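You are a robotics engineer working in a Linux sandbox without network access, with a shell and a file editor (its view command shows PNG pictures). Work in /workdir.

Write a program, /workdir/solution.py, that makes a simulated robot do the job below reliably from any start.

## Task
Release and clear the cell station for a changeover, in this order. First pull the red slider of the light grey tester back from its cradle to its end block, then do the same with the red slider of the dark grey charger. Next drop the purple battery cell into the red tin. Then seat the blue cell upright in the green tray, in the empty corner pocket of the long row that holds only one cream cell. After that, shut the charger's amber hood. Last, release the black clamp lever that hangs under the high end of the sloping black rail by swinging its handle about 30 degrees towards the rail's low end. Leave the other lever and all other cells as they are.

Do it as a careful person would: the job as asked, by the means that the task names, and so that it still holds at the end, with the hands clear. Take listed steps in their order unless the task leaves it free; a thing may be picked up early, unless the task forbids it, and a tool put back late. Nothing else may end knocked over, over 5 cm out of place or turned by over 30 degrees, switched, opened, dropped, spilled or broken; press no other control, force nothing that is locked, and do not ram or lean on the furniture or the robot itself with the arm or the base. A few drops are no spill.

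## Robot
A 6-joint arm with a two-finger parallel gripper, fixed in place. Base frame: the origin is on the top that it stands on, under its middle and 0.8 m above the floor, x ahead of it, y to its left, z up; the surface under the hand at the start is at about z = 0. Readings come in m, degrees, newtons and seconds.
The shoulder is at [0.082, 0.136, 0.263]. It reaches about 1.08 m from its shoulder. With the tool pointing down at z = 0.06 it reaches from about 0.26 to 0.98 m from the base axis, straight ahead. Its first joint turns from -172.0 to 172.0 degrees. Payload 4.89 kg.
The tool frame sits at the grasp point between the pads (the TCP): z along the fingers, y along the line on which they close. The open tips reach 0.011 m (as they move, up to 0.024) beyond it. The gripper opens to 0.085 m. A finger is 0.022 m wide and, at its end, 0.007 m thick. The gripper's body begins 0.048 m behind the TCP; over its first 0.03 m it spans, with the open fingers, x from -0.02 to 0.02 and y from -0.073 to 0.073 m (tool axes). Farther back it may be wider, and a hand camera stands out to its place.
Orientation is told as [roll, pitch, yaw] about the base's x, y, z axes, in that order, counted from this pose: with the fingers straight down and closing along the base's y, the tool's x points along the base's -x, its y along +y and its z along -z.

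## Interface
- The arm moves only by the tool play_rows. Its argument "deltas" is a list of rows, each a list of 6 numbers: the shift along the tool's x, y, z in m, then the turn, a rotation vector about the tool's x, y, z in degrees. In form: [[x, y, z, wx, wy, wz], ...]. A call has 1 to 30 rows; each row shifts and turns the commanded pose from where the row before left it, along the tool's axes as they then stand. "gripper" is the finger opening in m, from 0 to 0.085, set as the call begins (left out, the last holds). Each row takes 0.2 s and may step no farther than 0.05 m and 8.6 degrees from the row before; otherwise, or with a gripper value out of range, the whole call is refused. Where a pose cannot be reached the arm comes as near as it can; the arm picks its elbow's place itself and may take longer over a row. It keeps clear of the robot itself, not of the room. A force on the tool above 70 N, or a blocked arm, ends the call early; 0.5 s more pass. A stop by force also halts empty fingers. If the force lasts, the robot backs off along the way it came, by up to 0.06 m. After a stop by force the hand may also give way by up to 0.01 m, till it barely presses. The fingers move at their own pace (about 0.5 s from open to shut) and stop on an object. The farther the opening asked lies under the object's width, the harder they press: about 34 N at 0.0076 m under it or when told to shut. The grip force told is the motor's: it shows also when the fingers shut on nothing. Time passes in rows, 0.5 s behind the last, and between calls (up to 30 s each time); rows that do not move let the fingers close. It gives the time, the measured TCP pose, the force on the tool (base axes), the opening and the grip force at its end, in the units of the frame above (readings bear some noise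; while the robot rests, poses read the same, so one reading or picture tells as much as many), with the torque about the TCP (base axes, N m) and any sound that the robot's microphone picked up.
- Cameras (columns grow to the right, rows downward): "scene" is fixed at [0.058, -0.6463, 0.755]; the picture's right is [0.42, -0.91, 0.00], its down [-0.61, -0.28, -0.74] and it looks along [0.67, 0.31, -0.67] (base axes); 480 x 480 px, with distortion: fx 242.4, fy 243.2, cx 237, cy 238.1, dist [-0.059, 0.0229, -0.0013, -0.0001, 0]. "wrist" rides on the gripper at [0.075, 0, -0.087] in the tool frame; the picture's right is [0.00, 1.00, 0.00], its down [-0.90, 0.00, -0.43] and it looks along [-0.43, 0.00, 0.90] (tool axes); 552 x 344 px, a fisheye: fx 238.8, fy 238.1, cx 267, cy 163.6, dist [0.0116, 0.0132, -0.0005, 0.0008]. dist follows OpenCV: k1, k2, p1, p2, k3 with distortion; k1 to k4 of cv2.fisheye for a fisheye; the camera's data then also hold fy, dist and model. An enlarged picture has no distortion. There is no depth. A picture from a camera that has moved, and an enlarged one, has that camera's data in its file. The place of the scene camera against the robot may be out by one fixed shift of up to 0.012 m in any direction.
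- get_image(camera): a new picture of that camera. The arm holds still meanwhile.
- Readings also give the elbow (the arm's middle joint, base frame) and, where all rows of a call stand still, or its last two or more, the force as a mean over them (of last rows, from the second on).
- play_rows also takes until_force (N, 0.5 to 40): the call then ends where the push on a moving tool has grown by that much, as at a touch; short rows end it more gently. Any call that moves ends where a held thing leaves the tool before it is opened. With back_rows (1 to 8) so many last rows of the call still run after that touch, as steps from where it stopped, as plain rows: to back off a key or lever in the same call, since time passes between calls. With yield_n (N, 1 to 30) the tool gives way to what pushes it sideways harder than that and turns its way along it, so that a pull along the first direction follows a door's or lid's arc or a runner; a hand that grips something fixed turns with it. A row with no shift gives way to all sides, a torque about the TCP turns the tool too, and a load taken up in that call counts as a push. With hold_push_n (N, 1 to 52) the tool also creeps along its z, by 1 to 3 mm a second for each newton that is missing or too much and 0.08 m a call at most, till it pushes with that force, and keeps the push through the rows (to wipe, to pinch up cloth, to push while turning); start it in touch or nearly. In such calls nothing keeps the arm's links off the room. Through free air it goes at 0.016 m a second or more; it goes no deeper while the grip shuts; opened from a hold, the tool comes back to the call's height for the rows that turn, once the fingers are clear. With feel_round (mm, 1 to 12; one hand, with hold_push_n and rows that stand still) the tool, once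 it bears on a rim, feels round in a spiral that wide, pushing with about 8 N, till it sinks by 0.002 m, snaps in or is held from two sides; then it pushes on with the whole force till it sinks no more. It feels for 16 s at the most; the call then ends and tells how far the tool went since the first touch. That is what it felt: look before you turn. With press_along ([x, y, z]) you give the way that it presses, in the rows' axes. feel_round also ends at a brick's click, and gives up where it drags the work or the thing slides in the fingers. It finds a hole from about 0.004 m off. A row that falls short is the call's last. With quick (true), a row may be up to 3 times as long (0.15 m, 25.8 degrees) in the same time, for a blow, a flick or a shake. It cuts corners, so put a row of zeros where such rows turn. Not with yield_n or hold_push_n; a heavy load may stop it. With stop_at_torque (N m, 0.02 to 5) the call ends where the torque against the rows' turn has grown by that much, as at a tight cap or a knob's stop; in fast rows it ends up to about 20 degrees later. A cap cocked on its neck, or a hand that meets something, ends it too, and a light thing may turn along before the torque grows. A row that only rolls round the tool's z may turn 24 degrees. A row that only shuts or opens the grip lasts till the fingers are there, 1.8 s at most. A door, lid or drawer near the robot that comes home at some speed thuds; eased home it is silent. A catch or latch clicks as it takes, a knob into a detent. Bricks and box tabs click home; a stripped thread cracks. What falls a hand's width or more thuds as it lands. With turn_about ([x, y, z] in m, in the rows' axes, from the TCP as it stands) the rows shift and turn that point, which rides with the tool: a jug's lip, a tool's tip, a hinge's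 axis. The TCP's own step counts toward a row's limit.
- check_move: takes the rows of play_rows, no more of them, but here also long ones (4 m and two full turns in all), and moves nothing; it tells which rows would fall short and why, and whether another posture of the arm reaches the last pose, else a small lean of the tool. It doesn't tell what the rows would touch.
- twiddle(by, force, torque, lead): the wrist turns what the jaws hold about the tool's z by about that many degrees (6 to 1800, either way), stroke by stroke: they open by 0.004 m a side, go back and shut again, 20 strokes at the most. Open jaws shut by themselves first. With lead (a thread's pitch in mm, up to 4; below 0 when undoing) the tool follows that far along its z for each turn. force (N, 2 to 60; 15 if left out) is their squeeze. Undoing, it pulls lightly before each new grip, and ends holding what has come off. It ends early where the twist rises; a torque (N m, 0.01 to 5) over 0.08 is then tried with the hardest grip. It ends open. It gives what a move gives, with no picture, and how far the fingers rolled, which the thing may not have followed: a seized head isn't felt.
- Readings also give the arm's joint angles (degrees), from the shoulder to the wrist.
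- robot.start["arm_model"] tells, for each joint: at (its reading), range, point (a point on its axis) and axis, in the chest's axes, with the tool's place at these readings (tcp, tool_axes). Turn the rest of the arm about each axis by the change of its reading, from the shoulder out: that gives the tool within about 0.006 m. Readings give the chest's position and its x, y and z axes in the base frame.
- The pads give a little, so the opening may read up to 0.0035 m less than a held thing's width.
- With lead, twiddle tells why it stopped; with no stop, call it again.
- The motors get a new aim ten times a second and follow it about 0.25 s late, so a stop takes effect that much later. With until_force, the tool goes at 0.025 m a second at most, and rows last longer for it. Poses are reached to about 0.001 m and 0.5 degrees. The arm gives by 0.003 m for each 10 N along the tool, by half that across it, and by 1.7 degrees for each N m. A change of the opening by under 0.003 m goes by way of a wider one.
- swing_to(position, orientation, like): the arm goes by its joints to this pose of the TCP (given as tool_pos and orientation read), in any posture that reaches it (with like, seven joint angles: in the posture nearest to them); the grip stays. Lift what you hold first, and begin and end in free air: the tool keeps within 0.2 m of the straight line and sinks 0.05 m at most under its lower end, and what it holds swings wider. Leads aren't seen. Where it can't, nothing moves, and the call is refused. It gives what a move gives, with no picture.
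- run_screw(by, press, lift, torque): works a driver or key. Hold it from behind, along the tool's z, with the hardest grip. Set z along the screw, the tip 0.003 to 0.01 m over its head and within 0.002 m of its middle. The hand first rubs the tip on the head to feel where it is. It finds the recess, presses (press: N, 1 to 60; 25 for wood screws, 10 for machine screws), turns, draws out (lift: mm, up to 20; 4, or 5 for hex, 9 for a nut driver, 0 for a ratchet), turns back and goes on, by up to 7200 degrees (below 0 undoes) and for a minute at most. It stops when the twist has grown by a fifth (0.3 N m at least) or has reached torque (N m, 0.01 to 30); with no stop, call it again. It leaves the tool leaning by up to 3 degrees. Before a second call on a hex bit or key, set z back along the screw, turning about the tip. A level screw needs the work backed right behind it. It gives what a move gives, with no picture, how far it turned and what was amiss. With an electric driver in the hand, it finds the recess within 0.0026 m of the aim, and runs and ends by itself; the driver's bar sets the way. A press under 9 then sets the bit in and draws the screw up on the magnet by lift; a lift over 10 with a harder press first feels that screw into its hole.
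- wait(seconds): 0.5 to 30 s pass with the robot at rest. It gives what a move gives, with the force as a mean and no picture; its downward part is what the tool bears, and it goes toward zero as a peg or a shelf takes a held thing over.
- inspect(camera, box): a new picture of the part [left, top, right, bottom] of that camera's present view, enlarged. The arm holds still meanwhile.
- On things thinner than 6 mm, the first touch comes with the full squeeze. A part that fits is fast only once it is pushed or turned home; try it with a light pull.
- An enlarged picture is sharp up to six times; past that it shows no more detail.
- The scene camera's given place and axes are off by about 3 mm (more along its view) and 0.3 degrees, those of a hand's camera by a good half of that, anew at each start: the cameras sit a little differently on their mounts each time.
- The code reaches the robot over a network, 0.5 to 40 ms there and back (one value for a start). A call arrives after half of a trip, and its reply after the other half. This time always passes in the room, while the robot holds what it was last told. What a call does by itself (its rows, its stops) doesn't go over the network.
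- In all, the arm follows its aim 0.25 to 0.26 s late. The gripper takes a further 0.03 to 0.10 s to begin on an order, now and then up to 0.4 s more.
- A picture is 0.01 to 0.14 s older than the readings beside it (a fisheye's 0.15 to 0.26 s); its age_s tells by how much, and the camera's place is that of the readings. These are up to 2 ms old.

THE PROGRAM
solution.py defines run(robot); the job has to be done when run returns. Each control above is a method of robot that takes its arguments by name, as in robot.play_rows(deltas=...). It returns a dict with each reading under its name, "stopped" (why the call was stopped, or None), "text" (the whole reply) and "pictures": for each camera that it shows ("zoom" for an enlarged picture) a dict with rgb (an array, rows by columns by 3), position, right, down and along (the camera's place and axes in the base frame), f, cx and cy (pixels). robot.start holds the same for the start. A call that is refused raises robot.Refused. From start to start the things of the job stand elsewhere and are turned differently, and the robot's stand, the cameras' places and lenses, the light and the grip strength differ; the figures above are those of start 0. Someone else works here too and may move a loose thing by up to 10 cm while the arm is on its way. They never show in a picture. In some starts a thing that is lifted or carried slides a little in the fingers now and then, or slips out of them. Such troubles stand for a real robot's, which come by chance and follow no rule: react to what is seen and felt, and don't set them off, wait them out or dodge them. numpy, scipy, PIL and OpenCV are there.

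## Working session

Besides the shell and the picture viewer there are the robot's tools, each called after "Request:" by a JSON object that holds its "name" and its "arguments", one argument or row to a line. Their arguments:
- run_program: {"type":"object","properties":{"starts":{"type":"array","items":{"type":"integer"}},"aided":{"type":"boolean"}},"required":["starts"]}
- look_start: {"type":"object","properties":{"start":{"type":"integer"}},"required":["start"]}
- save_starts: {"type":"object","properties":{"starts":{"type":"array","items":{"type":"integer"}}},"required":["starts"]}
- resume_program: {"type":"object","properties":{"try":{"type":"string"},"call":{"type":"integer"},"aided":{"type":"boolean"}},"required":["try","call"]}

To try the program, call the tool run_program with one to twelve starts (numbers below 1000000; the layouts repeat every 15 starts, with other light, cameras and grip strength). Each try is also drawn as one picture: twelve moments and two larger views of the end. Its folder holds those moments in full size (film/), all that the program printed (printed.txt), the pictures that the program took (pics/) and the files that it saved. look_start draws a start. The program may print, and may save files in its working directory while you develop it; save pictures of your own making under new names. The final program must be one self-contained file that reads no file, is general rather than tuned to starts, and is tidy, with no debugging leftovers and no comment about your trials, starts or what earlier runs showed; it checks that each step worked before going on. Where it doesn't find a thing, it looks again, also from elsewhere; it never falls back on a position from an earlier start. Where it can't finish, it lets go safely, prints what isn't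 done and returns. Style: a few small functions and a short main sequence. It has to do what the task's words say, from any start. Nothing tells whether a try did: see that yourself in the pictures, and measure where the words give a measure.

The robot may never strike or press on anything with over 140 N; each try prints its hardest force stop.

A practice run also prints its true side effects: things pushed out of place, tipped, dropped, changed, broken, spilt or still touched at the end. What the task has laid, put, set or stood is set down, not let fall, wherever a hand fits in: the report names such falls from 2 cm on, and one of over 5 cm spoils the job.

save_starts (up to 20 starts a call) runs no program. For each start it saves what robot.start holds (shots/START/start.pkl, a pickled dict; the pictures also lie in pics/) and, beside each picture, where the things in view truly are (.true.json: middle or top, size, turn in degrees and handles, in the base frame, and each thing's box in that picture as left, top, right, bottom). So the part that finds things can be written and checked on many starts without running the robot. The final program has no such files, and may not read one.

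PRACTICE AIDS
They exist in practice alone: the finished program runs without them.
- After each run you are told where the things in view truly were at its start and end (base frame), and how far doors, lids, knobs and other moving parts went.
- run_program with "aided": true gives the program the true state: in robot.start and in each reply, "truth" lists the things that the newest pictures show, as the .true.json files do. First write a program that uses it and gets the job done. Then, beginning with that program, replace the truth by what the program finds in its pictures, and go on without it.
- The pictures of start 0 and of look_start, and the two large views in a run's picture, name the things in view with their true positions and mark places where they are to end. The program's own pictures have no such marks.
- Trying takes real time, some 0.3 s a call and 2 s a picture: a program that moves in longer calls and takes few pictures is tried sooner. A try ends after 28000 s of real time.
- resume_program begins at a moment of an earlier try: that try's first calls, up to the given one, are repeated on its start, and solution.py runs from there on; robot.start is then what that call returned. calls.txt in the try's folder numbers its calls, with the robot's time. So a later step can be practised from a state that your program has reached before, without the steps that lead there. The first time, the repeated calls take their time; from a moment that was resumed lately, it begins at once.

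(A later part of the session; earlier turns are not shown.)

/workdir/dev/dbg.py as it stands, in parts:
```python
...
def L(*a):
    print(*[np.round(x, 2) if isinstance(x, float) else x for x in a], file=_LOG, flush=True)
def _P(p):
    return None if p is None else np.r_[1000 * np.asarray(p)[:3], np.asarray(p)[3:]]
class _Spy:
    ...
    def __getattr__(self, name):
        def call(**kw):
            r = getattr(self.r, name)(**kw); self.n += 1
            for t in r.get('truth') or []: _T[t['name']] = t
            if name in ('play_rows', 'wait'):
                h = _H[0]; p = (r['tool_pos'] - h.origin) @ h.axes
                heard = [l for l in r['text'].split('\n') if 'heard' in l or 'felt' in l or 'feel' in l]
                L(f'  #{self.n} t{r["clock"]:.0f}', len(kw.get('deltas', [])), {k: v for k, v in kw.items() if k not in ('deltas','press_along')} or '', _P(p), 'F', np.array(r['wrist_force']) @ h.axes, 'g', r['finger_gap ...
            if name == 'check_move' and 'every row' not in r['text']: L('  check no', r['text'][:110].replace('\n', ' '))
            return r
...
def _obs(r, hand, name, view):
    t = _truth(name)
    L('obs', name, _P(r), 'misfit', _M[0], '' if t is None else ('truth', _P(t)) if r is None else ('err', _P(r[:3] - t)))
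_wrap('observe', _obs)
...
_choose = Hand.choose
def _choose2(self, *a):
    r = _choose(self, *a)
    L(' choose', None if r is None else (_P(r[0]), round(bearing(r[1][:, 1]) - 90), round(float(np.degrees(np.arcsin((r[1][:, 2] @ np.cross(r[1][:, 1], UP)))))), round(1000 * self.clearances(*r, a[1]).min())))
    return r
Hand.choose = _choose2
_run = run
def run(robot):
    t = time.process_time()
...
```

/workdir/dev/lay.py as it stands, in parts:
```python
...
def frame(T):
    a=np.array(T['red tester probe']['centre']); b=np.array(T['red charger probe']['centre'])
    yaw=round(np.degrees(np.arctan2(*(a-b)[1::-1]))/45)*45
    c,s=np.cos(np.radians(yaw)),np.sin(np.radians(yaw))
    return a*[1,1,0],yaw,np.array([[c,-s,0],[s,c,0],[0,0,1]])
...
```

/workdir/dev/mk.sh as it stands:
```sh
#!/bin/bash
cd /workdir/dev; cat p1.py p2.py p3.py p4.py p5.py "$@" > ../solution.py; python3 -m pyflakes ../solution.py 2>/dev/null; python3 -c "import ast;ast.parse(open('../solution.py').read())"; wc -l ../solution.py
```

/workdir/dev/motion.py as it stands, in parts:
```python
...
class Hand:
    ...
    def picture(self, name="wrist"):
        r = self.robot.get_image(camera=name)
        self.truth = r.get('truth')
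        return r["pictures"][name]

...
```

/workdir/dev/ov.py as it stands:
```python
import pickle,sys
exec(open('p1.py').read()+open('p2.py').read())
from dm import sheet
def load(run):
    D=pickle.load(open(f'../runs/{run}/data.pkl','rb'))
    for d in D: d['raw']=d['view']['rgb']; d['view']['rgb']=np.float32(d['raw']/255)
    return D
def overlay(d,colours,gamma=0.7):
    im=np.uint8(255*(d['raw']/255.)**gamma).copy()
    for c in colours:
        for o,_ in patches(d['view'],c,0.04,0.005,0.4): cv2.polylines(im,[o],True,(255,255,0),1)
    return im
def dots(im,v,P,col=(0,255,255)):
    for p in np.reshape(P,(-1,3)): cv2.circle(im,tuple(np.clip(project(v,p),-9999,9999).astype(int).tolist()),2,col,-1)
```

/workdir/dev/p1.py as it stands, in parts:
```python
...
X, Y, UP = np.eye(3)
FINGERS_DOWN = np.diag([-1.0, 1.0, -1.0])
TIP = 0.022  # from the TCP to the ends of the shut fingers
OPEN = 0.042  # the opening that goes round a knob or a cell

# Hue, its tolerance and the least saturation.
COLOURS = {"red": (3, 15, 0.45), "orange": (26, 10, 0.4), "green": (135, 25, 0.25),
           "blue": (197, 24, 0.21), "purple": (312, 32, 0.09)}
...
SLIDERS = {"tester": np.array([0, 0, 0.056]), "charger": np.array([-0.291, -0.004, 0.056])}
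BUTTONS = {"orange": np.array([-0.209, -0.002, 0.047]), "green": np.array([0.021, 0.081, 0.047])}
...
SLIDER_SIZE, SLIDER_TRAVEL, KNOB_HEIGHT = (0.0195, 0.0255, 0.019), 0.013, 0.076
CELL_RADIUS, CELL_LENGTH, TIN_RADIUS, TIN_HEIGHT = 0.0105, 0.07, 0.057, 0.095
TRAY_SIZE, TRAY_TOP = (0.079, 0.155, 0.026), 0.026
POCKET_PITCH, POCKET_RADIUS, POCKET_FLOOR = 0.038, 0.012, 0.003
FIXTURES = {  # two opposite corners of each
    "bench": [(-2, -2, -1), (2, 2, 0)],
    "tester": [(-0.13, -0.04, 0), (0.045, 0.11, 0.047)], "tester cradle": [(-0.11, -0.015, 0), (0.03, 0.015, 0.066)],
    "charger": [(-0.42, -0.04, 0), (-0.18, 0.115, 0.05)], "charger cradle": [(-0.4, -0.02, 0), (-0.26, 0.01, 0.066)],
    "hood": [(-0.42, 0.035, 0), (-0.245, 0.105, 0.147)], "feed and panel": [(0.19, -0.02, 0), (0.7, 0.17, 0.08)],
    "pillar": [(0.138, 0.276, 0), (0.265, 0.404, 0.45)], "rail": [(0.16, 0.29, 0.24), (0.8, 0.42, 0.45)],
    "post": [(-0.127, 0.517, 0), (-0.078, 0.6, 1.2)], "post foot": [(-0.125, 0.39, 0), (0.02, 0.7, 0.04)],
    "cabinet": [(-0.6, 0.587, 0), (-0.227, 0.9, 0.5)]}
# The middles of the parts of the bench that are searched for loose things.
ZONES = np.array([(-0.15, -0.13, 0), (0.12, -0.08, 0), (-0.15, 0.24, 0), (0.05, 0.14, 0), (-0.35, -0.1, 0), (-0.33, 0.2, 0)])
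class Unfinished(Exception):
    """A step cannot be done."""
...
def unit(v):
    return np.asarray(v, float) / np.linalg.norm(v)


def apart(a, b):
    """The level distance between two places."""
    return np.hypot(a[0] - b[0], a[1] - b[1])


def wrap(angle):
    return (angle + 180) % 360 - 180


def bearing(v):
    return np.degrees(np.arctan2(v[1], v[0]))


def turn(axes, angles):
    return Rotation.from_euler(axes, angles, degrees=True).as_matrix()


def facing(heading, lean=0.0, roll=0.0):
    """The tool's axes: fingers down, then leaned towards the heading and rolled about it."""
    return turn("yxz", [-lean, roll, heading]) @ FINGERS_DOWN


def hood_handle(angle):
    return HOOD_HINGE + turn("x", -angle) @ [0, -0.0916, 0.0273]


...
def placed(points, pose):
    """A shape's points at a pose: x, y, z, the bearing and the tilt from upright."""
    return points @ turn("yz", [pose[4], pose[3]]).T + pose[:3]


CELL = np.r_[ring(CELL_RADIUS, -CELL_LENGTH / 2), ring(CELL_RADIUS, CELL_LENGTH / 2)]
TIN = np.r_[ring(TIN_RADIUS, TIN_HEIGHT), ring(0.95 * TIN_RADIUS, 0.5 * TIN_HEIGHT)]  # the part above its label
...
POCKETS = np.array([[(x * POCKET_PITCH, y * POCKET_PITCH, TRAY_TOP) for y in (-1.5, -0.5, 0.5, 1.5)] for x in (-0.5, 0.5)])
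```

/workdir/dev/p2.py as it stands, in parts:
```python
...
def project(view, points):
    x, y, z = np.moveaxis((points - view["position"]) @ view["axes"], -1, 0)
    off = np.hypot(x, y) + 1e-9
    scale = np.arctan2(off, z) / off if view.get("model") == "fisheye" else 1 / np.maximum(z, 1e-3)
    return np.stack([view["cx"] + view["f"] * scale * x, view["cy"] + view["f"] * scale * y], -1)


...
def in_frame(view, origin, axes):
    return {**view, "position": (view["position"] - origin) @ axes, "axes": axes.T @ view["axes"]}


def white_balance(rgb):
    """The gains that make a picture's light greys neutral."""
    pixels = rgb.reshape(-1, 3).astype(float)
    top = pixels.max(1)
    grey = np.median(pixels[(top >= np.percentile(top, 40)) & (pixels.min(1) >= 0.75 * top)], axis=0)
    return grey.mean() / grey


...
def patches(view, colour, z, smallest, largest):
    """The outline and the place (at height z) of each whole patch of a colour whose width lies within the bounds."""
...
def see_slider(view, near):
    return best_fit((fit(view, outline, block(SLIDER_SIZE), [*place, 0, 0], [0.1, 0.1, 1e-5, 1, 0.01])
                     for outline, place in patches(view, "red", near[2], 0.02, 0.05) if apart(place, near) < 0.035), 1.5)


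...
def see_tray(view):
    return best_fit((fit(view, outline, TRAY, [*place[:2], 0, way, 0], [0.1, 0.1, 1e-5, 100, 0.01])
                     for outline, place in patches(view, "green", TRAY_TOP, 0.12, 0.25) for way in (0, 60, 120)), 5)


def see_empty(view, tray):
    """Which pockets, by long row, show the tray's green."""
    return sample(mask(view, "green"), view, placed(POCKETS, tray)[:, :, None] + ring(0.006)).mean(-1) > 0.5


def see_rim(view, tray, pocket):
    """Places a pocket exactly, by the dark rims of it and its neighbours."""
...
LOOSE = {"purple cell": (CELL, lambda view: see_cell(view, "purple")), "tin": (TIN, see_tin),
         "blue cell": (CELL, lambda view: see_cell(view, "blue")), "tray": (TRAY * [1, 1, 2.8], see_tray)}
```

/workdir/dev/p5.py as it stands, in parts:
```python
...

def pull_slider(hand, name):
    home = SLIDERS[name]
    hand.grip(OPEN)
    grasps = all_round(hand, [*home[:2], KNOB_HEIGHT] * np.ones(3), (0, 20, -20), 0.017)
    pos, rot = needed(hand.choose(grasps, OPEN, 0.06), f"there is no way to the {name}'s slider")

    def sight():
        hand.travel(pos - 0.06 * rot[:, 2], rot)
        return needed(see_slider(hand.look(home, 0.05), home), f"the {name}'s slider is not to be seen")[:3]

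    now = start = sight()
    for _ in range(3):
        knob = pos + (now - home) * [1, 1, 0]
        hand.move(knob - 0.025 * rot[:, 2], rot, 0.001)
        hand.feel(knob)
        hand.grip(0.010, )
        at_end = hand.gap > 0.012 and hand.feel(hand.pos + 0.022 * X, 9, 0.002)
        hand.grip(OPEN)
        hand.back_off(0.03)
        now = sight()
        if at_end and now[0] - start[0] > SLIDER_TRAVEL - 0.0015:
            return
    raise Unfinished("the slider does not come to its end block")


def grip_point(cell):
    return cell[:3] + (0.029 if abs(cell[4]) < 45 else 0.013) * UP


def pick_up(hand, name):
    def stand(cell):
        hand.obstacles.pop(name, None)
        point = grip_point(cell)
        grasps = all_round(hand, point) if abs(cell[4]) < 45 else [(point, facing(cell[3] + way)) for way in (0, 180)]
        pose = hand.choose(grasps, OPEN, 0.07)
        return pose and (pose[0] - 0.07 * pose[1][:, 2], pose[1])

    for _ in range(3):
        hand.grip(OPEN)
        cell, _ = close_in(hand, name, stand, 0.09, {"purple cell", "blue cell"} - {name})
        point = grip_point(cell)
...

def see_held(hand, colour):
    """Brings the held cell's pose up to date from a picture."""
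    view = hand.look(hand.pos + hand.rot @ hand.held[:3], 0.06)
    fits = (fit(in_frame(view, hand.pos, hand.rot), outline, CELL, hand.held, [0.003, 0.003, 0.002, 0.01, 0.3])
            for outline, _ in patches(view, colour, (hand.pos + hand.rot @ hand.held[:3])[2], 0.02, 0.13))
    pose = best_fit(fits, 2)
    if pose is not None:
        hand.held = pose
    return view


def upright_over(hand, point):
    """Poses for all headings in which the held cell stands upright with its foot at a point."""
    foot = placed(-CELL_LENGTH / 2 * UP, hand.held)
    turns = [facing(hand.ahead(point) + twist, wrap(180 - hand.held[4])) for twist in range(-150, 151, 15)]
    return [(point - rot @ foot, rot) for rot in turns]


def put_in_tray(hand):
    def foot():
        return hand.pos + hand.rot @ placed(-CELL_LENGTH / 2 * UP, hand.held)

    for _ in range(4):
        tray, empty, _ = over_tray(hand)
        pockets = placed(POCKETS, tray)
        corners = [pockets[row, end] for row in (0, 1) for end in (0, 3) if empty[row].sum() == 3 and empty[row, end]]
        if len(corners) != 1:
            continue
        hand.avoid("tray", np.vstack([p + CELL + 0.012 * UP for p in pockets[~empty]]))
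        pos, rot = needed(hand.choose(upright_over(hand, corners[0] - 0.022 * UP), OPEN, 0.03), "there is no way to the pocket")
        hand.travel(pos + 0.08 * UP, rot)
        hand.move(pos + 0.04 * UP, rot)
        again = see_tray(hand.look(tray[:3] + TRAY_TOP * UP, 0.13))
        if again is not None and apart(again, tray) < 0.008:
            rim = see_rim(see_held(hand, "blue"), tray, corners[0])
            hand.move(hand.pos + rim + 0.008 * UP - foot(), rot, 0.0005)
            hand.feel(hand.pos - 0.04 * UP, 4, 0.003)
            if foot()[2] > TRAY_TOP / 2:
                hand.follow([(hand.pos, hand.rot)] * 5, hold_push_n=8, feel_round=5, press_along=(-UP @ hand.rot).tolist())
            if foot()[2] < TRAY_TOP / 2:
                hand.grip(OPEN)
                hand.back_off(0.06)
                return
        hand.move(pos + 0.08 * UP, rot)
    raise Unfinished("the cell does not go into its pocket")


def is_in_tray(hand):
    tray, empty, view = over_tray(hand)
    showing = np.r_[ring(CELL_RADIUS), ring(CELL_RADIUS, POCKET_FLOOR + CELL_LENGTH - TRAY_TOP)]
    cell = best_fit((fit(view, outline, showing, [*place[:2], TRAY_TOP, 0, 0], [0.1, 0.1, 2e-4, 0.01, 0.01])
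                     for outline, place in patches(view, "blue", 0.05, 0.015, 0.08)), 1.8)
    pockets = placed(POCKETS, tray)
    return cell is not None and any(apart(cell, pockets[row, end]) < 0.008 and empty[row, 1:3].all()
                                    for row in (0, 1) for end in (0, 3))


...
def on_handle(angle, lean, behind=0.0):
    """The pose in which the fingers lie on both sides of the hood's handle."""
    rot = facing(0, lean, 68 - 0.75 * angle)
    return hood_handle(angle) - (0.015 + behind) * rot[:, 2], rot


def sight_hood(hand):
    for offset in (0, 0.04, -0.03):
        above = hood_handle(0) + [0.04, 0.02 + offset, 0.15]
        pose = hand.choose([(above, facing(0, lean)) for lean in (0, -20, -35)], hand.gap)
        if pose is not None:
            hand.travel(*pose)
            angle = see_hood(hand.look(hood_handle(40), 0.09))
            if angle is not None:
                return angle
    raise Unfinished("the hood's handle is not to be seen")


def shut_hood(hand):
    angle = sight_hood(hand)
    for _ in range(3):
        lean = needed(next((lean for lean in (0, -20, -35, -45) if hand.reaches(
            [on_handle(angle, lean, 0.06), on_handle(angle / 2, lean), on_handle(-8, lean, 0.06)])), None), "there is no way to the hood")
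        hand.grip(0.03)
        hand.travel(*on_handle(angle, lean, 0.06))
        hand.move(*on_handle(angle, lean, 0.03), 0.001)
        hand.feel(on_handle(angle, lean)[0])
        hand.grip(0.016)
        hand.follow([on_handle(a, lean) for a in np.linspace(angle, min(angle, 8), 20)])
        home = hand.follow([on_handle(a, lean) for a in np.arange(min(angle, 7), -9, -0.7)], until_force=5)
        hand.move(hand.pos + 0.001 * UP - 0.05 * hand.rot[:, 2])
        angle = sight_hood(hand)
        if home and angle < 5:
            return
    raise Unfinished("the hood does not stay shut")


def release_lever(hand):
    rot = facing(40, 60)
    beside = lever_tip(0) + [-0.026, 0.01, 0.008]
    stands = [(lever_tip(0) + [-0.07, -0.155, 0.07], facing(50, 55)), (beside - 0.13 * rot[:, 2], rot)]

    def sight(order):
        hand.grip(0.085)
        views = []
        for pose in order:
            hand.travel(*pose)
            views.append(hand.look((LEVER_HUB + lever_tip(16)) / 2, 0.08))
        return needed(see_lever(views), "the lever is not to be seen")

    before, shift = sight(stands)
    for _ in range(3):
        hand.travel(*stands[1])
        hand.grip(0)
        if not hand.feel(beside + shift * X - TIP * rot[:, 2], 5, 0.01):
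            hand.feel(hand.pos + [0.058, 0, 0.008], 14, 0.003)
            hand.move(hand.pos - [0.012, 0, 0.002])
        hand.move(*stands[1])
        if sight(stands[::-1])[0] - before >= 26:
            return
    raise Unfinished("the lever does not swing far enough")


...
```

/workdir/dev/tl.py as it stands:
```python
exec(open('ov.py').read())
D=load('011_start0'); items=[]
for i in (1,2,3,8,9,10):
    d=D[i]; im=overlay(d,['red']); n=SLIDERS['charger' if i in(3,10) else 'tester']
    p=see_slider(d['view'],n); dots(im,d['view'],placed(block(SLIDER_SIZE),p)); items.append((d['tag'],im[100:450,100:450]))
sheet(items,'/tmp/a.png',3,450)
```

View /tmp/a.png

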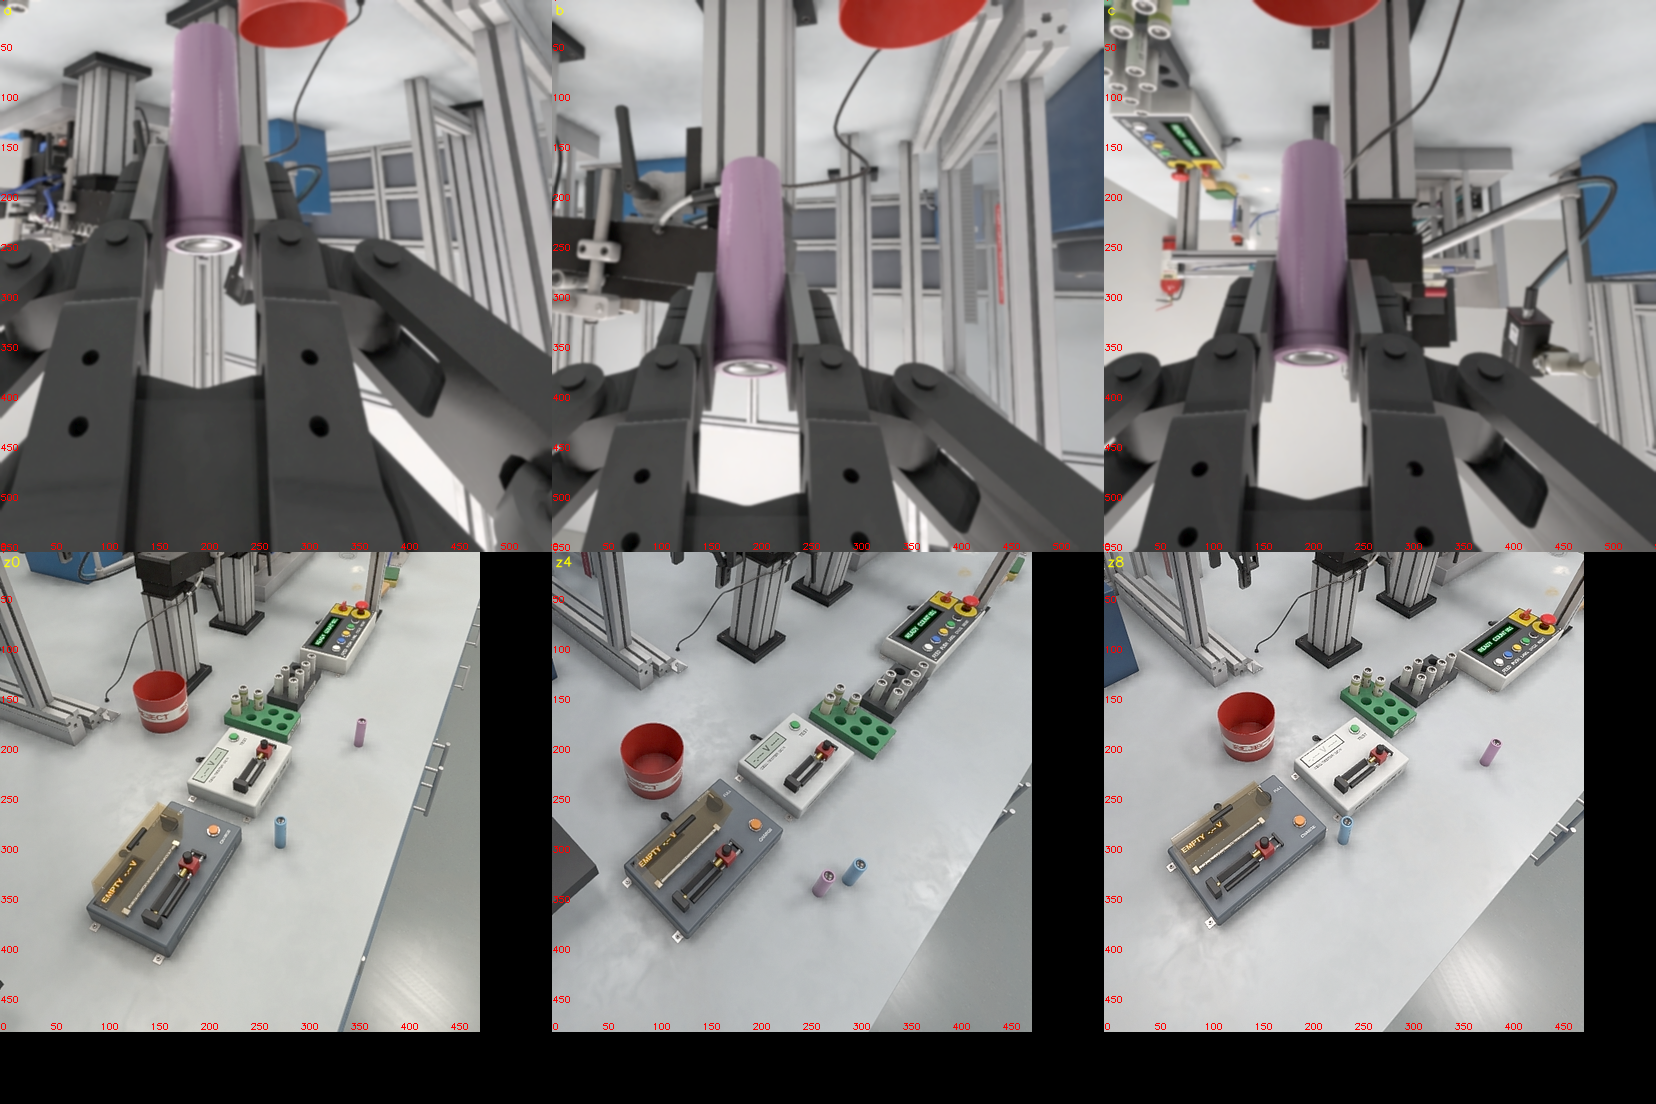

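```bash
cd /workdir/dev; sed -i 's/^    p=see_slider.*items/    items/' tl.py; python3 tl.py
```

```text
(no output)
```

View /tmp/a.png

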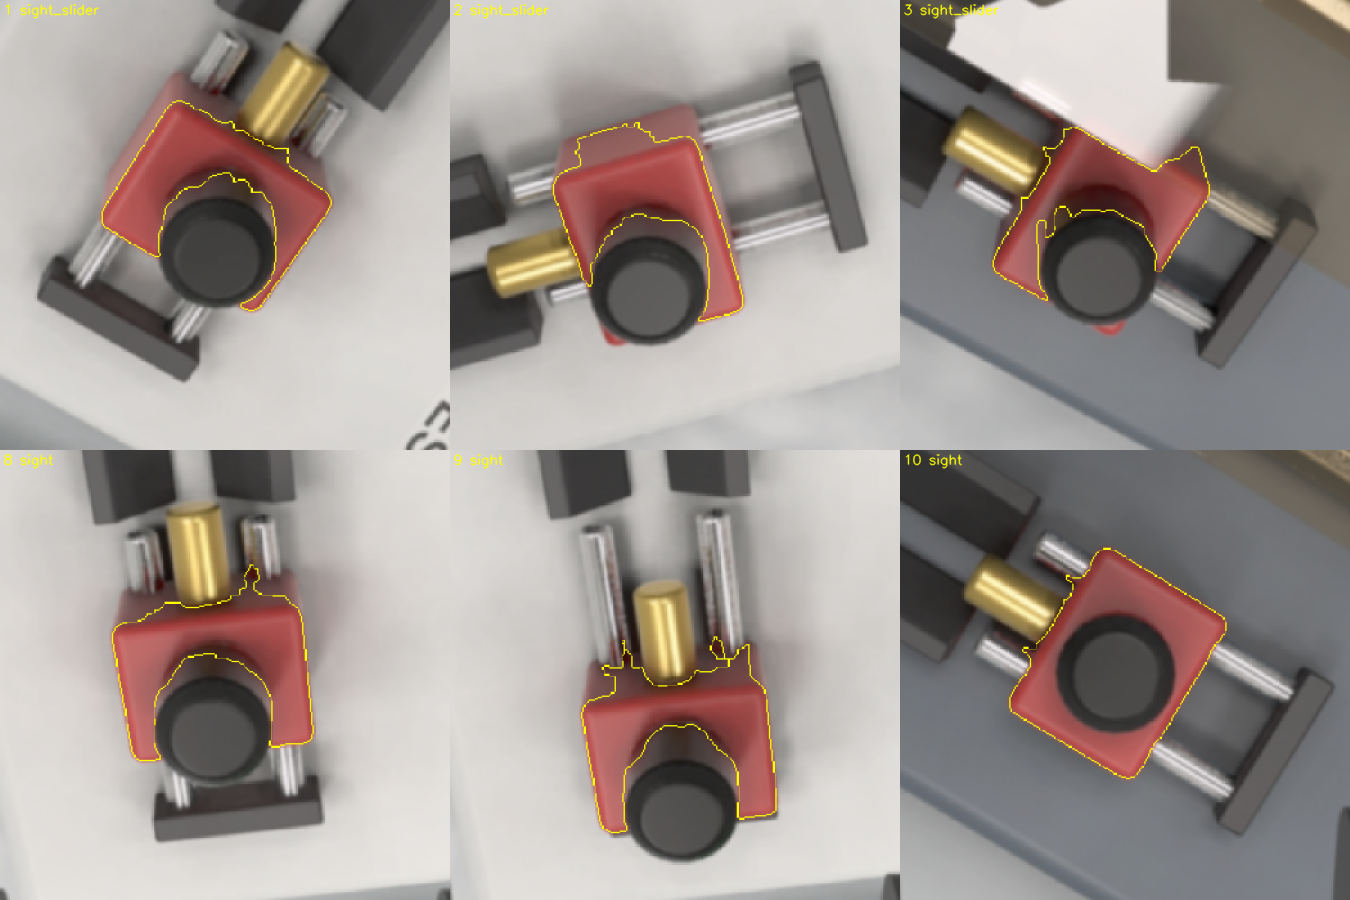

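```bash
cd /workdir/dev; python3 - <<'E'
s=open('p1.py').read()
s=s.replace('"red": (3, 15, 0.45)','"red": (2, 15, 0.33)')
s=s.replace('''    "cabinet":''','''    "cable": [(0.12, 0.29, 0.224), (0.25, 0.305, 0.236)], "cable bend": [(0.086, 0.3, 0.205), (0.125, 0.335, 0.234)],
    "cable fall": [(0.088, 0.33, 0.07), (0.13, 0.415, 0.215)], "cable end": [(0.05, 0.4, 0), (0.11, 0.46, 0.08)],
    "cabinet":''')
s=s.replace('''def hood_handle''','''def way_to(pos, rot, behind=0.0, above=0.0):
    """A pose to set out from, behind or above a goal, and that goal."""
    return [(pos - behind * rot[:, 2] + above * UP, rot), (pos, rot)]


def hood_handle''')
open('p1.py','w').write(s)
s=open('p2.py').read()
s=s.replace("apart(place, near) < 0.035), 1.5)","apart(place, near) < 0.035), 2)")
open('p2.py','w').write(s)
E
cat > p3.py <<'E'
# ---- The hand

class Hand:
    """The gripper with the cameras, and what it knows of the things round it."""

    def __init__(self, robot):
        self.robot, self.origin, self.axes = robot, np.zeros(3), np.eye(3)
        self.base = np.array(robot.start["arm_model"]["point"][0])
        self.obstacles, self.seen = dict(FIXTURES), {}
        self.held = None  # the pose of the held cell in the tool's frame
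        self.taken_at = None  # the hand's pose when it took that cell
        self.read(robot.start)
        self.aim = self.pos, self.rot
        self.lenses = {name: {**p, "axes": np.c_[p["right"], p["down"], p["along"]], "gains": white_balance(p["rgb"])}
                       for name, p in robot.start["pictures"].items()}
        self.lenses["wrist"] = in_frame(self.lenses["wrist"], self.pos, self.rot)
        self.mount_error = np.zeros(3)

    def read(self, reply):
        self.pos = (reply["tool_pos"] - self.origin) @ self.axes
        self.rot = self.axes.T @ turn("xyz", reply["orientation"]) @ FINGERS_DOWN
        self.gap = reply["finger_gap"]

    def shift_frame(self, origin, axes):
        self.origin, self.axes = self.origin + self.axes @ origin, self.axes @ axes
        self.base = (self.base - origin) @ axes
        (self.pos, self.rot), self.aim = (((p - origin) @ axes, axes.T @ r) for p, r in ((self.pos, self.rot), self.aim))

    def look(self, point, radius, camera="wrist"):
        """An enlarged picture of what lies round a point."""
        lens = self.lenses[camera]
        target = (point - self.pos) @ self.rot if camera == "wrist" else self.origin + self.axes @ point
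        size = np.array(lens["rgb"].shape[1::-1])
        half = np.clip(lens["f"] * radius / np.linalg.norm(target - lens["position"]), 40, size.min() / 2)
        middle = np.clip(project(lens, target), half, size - half)
        box = [int(v) for v in (*(middle - half), *(middle + half))]
        p = self.robot.inspect(camera=camera, box=box)["pictures"]["zoom"]
        view = in_frame({**p, "axes": np.c_[p["right"], p["down"], p["along"]]}, self.origin, self.axes)
        view["rgb"] = cv2.GaussianBlur(np.float32(p["rgb"] * lens["gains"] / 255), (0, 0), 1.2)
        if camera == "wrist":
            view["position"] -= self.rot @ self.mount_error
        return view

    def ahead(self, pos):
        """The heading at which the wrist is untwisted."""
        return bearing(pos - self.base) - np.degrees(np.arcsin(min(1, 0.134 / apart(pos, self.base))))

    def twist(self, pos, rot):
        return wrap(bearing(rot[:, 1]) - 90 - self.ahead(pos))

    def all_round(self, point, leans):
        return [facing(self.ahead(point) + twist, lean) for twist in range(-150, 151, 15) for lean in leans]

    def faces(self, rot):
        return Rotation.from_matrix(self.rot.T @ rot).magnitude() < np.radians(5)

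    def between(self, start, end, share):
        """A pose on the line between two; the wrist turns the way that keeps it off its stops."""
        (p0, r0), (p1, r1) = start, end
        h0, h1 = (self.ahead(p) + self.twist(p, r) for p, r in (start, end))
        level = turn("z", -h0) @ r0
        tilt = Rotation.from_matrix(level.T @ turn("z", -h1) @ r1).as_rotvec()
        return p0 + share * (p1 - p0), turn("z", h0 + share * (h1 - h0)) @ level @ Rotation.from_rotvec(share * tilt).as_matrix()

    def path(self, start, end, step=0.04, angle=7):
        """Poses from one to another, eased at both ends."""
        turning = 8 * Rotation.from_matrix(start[1].T @ self.between(start, end, 1 / 8)[1]).magnitude()
        count = max(np.linalg.norm(end[0] - start[0]) / step, 1.15 * np.degrees(turning) / angle)
        pace = np.r_[0.3, 0.7, np.ones(int(count)), 0.6, 0.2]
        return [self.between(start, end, share) for share in np.cumsum(pace) / pace.sum()]

    def rows(self, poses):
        return [np.r_[(p1 - p0) @ r0, Rotation.from_matrix(r0.T @ r1).as_rotvec(degrees=True)].tolist()
                for (p0, r0), (p1, r1) in zip([self.aim, *poses], poses)]

    def follow(self, poses, **options):
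        """Goes through the poses, as far as the arm gets. Tells whether something stopped it."""
        for first in range(0, len(poses), 30):
            part = poses[first:first + 30]
            reply = self.robot.play_rows(deltas=self.rows(part), **options)
            self.read(self.robot.wait(seconds=0.5) if self.held is not None and reply["stopped"] else reply)
            astray = reply["stopped"] or np.linalg.norm(self.pos - part[-1][0]) > 0.008
            self.aim = self.between(part[-1], (self.pos, self.rot), 1 if astray else 0.25)
            if self.held is not None and self.gap < CELL_RADIUS:
                self.held = None
                raise Slipped
            if astray:
                break
        return bool(reply["stopped"])

    def move(self, pos, rot=None):
        goal = pos, self.aim[1] if rot is None else rot
        for _ in range(3):
            if self.follow(self.path(self.aim, goal)):
                raise Unfinished("the hand was stopped on its way")
            if np.linalg.norm(self.pos - pos) < 0.008:
                return
        raise Unfinished("a place is out of reach")

    def feel(self, pos, force=5, step=0.005):
        """Goes slowly towards a place. Tells whether a touch ended the move."""
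        return self.follow(self.path(self.aim, (pos, self.aim[1]), step), until_force=force)

    def grip(self, gap):
        if gap > 0:
            self.held = None
        self.follow([self.aim], gripper=gap)

    def back_off(self, distance):
        self.move(self.aim[0] - distance * self.rot[:, 2])

    def avoid(self, name, points):
        self.obstacles[name] = [points.min(0) * [1, 1, 0], points.max(0)]

    def clearances(self, pos, rot, gap):
        """The distances from the obstacles to balls that stand for the hand, its load and the wrist."""
        balls = [(0, side * (gap / 2 + out), z, radius) for side in (-1, 1)
                 for out, z, radius in ((0, 0.01, 0.01), (0.008, -0.018, 0.014), (0.018, -0.05, 0.022))]
        balls += [(0, 0, -0.1, 0.042), (0, 0, -0.15, 0.042), (0, 0, -0.24, 0.055),
                  (0.083, 0, -0.1, 0.026), (-0.04, 0, -0.11, 0.022)]
        across = turn("z", self.ahead(pos - WRIST * rot[:, 2]))[:, 1] @ rot
        joint = 0.1 * unit(np.cross(across, UP)) - WRIST * UP
        balls += [(*joint, 0.055), (*(joint - 0.134 * across), 0.06)]
        if self.held is not None:
            balls += [(*p, CELL_RADIUS) for p in placed(np.outer([-0.025, 0, 0.025], UP), self.held)]
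        balls, boxes = np.array(balls), np.array(list(self.obstacles.values()))
        middles = (pos + balls[:, :3] @ rot.T)[:, None]
        return np.linalg.norm(middles - np.clip(middles, boxes[:, 0], boxes[:, 1]), axis=2) - balls[:, 3:]

    def reaches(self, poses):
        rows = self.rows(self.path(self.aim, poses[0], 0.5, 90) + poses[1:])
        return "every row is in reach" in self.robot.check_move(deltas=rows)["text"]

    def choose(self, ways, gap=OPEN):
        """Of several ways, the roomiest and easiest that the arm reaches, or None."""
        def cost(way):
            (start, _), (pos, rot) = way
            room = np.min([self.clearances(p, rot, gap) for p in np.linspace(start, pos, 6)], axis=0)
            if room.min() < -0.002 or abs(self.twist(pos, rot)) > 160:
                return np.inf
            stretch = max(0, apart(pos - WRIST * rot[:, 2], self.base) - 0.78)
            return ((np.maximum(0.02 - room, 0) / 0.01) ** 2).sum() + (stretch / 0.04) ** 2 \
                + 5 * (1 + rot[2, 2]) + (self.twist(pos, rot) / 120) ** 2 - 0.4 * self.faces(rot)

        ranked = sorted((cost(way), index) for index, way in enumerate(ways))
        return next((ways[index] for price, index in ranked if price < np.inf and self.reaches(ways[index])), None)

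    def travel(self, pos, rot):
        """Goes up, across and down, no higher than the obstacles ask for."""
        ends = [self.aim, (pos, rot)]
        margin = np.minimum(0.025, np.minimum(*(self.clearances(p, r, self.gap) for p, r in ends)) - 0.003)
        for height in (0 if apart(pos, self.pos) < 0.04 else 0.175, 0.175, 0.2, 0.235):
            way = [(p + max(0, height - p[2]) * UP, r) for p, r in ends]
            if all((self.clearances(p, r, self.gap) > margin).all() for p, r in self.path(*way, 0.02)):
                break
        for p, r in way:
            if min(np.linalg.norm(p - self.aim[0]), np.linalg.norm(p - pos)) > 0.005:
                self.move(p, r)
        self.move(pos, rot)


E
sed -i 's/^OPEN = 0.042/WRIST = 0.26  # from the TCP back to the middle of the wrist\nOPEN = 0.042/' p1.py
cat > p4.py <<'E'
# ---- Finding

def needed(found, lack):
    if found is None:
        raise Unfinished(lack)
    return found


def frame_of(tester, charger):
    return tester * [1, 1, 0], turn("z", bearing(charger - tester) - bearing(SLIDERS["charger"]))


def draw_in(hand, rise):
    """Takes the hand towards the robot's base, where there is room to turn."""
    inwards = unit((hand.base - hand.pos) * [1, 1, 0])
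    hand.move(hand.pos + np.clip(apart(hand.pos, hand.base) - 0.35, 0, 0.1) * inwards + rise * UP)


def spot_station(hand):
    """The station's rough frame: two red sliders, told apart by the buttons on their housings."""
    spots = {colour: [] for colour in ("red", *BUTTONS)}
    for _ in range(3):
        for camera, side in product(("scene", "wrist"), (-30, 0, -65, 35, 70)):
            view = hand.look(turn("z", side) @ [0.65, 0, 0], 0.35, camera)
            for colour, found in spots.items():
                found += [place for _, place in patches(view, colour, 0.056 if colour == "red" else 0.047, 0.008, 0.05)]
            for tester, charger in permutations(spots["red"], 2):
                origin, axes = frame_of(tester, charger)
                if apart(origin + axes @ SLIDERS["charger"], charger) < 0.02 and all(
                        any(apart(origin + axes @ place, spot) < 0.02 for spot in spots[colour])
                        for colour, place in BUTTONS.items()):
                    return origin, axes
        draw_in(hand, 0.06)
    raise Unfinished("the tester and the charger are not to be seen")


def sight_slider(hand, name, twists=range(-150, 151, 15)):
    """A slider's place, seen from straight above it or, failing that, aslant."""
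    home = SLIDERS[name]
    for lean in (-20, -8, 5):
        turns = [facing(hand.ahead(home) + twist, lean) for twist in twists]
        way = hand.choose([way_to(home - 0.12 * rot[:, 2], rot) for rot in turns], hand.gap)
        if way is not None:
            hand.travel(*way[0])
            slider = see_slider(hand.look(home, 0.05), home)
            if slider is not None:
                return slider[:3]
    raise Unfinished(f"the {name}'s slider is not to be seen")


def observe(hand, name, view):
    """Looks for a loose thing in a picture and notes where it is."""
    shape, see = LOOSE[name]
    pose = see(view)
    if pose is not None:
        hand.seen[name] = pose
        hand.avoid(name, placed(shape, pose))
    return pose


def survey(hand):
    """Notes the loose things that the scene camera shows."""
    for zone in ZONES[:3]:
        view = hand.look(zone, 0.26, "scene")
        for name in LOOSE.keys() - hand.seen.keys():
            observe(hand, name, view)


def find_station(hand):
    """Sets the station's frame. Two looks at one slider from different sides also tell the wrist camera's error."""
    hand.shift_frame(*spot_station(hand))
    survey(hand)
    draw_in(hand, 0)
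    (first, before), (second, after) = ((sight_slider(hand, "tester", [twist]), hand.rot) for twist in (80, -80))
    hand.mount_error[:2] = np.linalg.solve((before - after)[:2, :2], (first - second)[:2])
    hand.shift_frame(*frame_of(second - after @ hand.mount_error, sight_slider(hand, "charger")))


def search(hand, name):
    """Sightings of a loose thing, zone by zone from where it last was: by the scene camera, and from above."""
    zones = sorted(ZONES, key=lambda zone: apart(zone, hand.seen.get(name, hand.pos)))
    for camera, zone in [("scene", zones[0]), *product(("wrist", "scene"), zones)]:
        if camera == "wrist":
            way = hand.choose([way_to(zone + 0.25 * UP, rot) for rot in hand.all_round(zone, (0, 20))], hand.gap)
            if way is None:
                continue
            hand.travel(*way[0])
        if observe(hand, name, hand.look(zone, 0.26, camera)) is not None:
            yield hand.seen[name]


def close_in(hand, name, plan, radius, beside=()):
    """Follows a loose thing till it is seen from the start of the way that plan gives for it.

    Gives the thing's pose, that way and the last picture.
    """
    sightings, found, view = search(hand, name), hand.seen.get(name), None
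    for _ in range(12):
        if found is None:
            found, view = needed(next(sightings, None), f"the {name} is not to be seen within reach"), None
        way = plan(found)
        if way is None:
            found = None
        elif view is not None and np.linalg.norm(way[0][0] - hand.pos) < 0.01 and hand.faces(way[0][1]):
            return found, way, view
        else:
            hand.travel(*way[0])
            view = hand.look(placed(LOOSE[name][0], found).mean(0), radius)
            for other in beside:
                observe(hand, other, view)
            found = observe(hand, name, view)
    raise Unfinished(f"the {name} cannot be reached")


E
python3 - <<'E'
s=open('/workdir/dev/p5.py').read()
a=s.index('def pull_slider'); b=s.index('def see_held')
s=s[:a]+'''def pull_slider(hand, name):
    hand.grip(OPEN)
    now = start = sight_slider(hand, name)
    for _ in range(3):
        knob = np.r_[now[:2], KNOB_HEIGHT]
        ways = [way_to(knob - 0.017 * rot[:, 2], rot, 0.04) for rot in hand.all_round(knob, (0, 10, -10))]
        outside, (pos, _) = needed(hand.choose(ways), "there is no way to the slider")
        hand.travel(*outside)
        hand.feel(pos)
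        hand.grip(0.01)
        at_end = hand.gap > 0.012 and hand.feel(hand.aim[0] + 0.022 * X, 10, 0.002)
        hand.grip(OPEN)
        hand.back_off(0.04)
        now = sight_slider(hand, name)
        if at_end and now[0] - start[0] > SLIDER_TRAVEL - 0.0015:
            return
    raise Unfinished("the slider does not come to its end block")


def pick_up(hand, name):
    def plan(cell):
        hand.obstacles.pop(name, None)
        if abs(cell[4]) < 45:
            return hand.choose([way_to(cell[:3] + 0.029 * UP, rot, 0.07) for rot in hand.all_round(cell, (0, 20, 35, -20))])
        return hand.choose([way_to(cell[:3] + 0.013 * UP, facing(cell[3] + side), 0.09) for side in (0, 180)])

    for _ in range(3):
        hand.grip(OPEN)
        cell, (outside, (pos, _)), _ = close_in(hand, name, plan, 0.09, {"purple cell", "blue cell"} - {name})
        hand.move(*outside)
        if not hand.feel(pos, 4):
            hand.grip(0)
            if hand.gap > 1.5 * CELL_RADIUS:
                axis = (placed(UP, cell) - cell[:3]) @ hand.rot
                hand.held = np.r_[(cell[:3] - hand.pos) @ hand.rot * [1, 0, 1], 0, np.degrees(np.arctan2(axis[0], axis[2]))]
                hand.taken_at = hand.aim
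                del hand.seen[name]
                hand.move(hand.aim[0] + 0.03 * UP)
                return
            hand.grip(OPEN)
        hand.move(*outside)
    raise Unfinished(f"the {name} cannot be gripped")


def over_tin(hand):
    def plan(tin):
        hand.obstacles.pop("tin", None)
        load = np.zeros(3) if hand.held is None else hand.held[:3]
        way = hand.choose([way_to(tin[:3] - rot @ load * [0.5, 0.5, 0] + 0.085 * UP, rot, above=0.105)
                           for rot in hand.all_round(tin, (0, 15))])
        hand.avoid("tin", placed(TIN, tin))
        return way

    return close_in(hand, "tin", plan, 0.11)


def put_in_tin(hand):
    for _ in range(3):
        _, (outside, (pos, _)), _ = over_tin(hand)
        hand.move(*outside)
        hand.feel(pos - 0.025 * UP, 4)
        if hand.pos[2] < TIN_HEIGHT + 0.01:
            hand.grip(0.034)
        hand.move(*outside)
        if hand.held is None:
            return
    raise Unfinished("the cell does not go into the tin")


def is_in_tin(hand):
    tin, _, view = over_tin(hand)
    return any(apart(place, tin) < TIN_RADIUS for _, place in patches(view, "purple", 0.03, 0.015, 0.095))


def over_tray(hand):
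    def plan(tray):
        turns = [facing(tray[3] + side, lean) for side in (0, 180) for lean in (0, 12, 24)]
        return hand.choose([way_to(tray[:3] + TRAY_TOP * UP - rot @ [0.045, 0, 0.16], rot) for rot in turns])

    tray, _, view = close_in(hand, "tray", plan, 0.13)
    return tray, see_empty(view, tray), view


'''+s[b:]
a=s.index('def upright_over'); b=s.index('def is_in_tray')
s=s[:a]+'''def put_in_tray(hand):
    def foot():
        return placed(-CELL_LENGTH / 2 * UP, hand.held)

    def is_seated():
        return (hand.pos + hand.rot @ foot())[2] < TRAY_TOP / 2

    for _ in range(4):
        tray, empty, _ = over_tray(hand)
        pockets = placed(POCKETS, tray)
        corners = [pockets[row, end] for row in (0, 1) for end in (0, 3) if empty[row].sum() == 3 and empty[row, end]]
        if len(corners) != 1:
            continue
        hand.avoid("tray", np.vstack([pocket + CELL + 0.012 * UP for pocket in pockets[~empty]]))
        floor = np.r_[corners[0][:2], POCKET_FLOOR]
        ways = [way_to(floor - rot @ foot(), rot, above=0.085) for rot in hand.all_round(floor, [wrap(180 - hand.held[4])])]
        outside, (pos, rot) = needed(hand.choose(ways), "there is no way to the pocket")
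        hand.travel(*outside)
        hand.move(pos + 0.04 * UP)
        again = see_tray(hand.look(tray[:3] + TRAY_TOP * UP, 0.14))
        if again is not None and apart(again, tray) < 0.008:
            rim = see_rim(see_held(hand, "blue"), tray, corners[0])
            hand.move(rim + 0.01 * UP - hand.rot @ foot())
            hand.feel(hand.aim[0] - 0.042 * UP, 4, 0.003)
            if not is_seated():
                hand.follow([hand.aim] * 5, hold_push_n=8, feel_round=5, press_along=(-UP @ hand.rot).tolist())
            if is_seated():
                hand.grip(OPEN)
                hand.back_off(0.06)
                return
        hand.move(*outside)
    raise Unfinished("the cell does not go into its pocket")


'''+s[b:]
s=s.replace('''        pose = hand.choose([(above, facing(0, lean)) for lean in (0, -20, -35)], hand.gap)
        if pose is not None:
            hand.travel(*pose)''','''        way = hand.choose([way_to(above, facing(0, lean)) for lean in (0, -20, -35)])
        if way is not None:
            hand.travel(*way[0])''')
s=s.replace("        hand.move(*on_handle(angle, lean, 0.03), 0.001)\n","")
s=s.replace("hand.move(hand.pos + 0.001 * UP","hand.move(hand.aim[0] + 0.001 * UP").replace("hand.feel(hand.pos + [0.058","hand.feel(hand.aim[0] + [0.058").replace("hand.move(hand.pos - [0.012","hand.move(hand.aim[0] - [0.012")
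open('/workdir/dev/p5.py','w').write(s)
s=open('/workdir/dev/dbg.py').read()
s=s.replace('''    r = _choose(self, *a)
    L(' choose', None if r is None else (_P(r[0]), round(bearing(r[1][:, 1]) - 90), round(float(np.degrees(np.arcsin((r[1][:, 2] @ np.cross(r[1][:, 1], UP)))))), round(1000 * self.clearances(*r, a[1]).min())))
    return r''','''    w = _choose(self, *a); r = w and w[1]
    L(' choose', *([None] if r is None else (_P(r[0]), 'head', round(bearing(r[1][:, 1]) - 90), 'lean', round(float(np.degrees(np.arcsin((r[1][:, 2] @ np.cross(r[1][:, 1], UP)))))), 'room', round(1000 * min(self.clearances(p, r[1], OPEN).min() for p in np.linspace(w[0][0], r[0], 9))))))
    return w''')
s=s.replace("r['stopped'] or '', *heard)","(r['stopped'] or '').replace('the force on the tool changed by as much as was asked; the commanded pose now lies on the row\\'s line, as far along as the tool got', 'touch'), *heard)")
s=s.replace("_P(p), 'F',","_P(p), 'e', _P(p - _G[0]), 'F',")
s=s.replace("_run = run\n","""_follow = Hand.follow; _G = [np.zeros(3)]
def _follow2(self, poses, **k):
    _G[0] = poses[-1][0]; return _follow(self, poses, **k)
Hand.follow = _follow2
_run = run
""")
s=s.replace("('err', _P(r[:3] - t)))","f'err {_P(r[:3] - t)}')").replace("('truth', _P(t))","f'truth {_P(t)}'")
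open('/workdir/dev/dbg.py','w').write(s)
E
./mk.sh dbg.py
```

```text
868 ../solution.py
```

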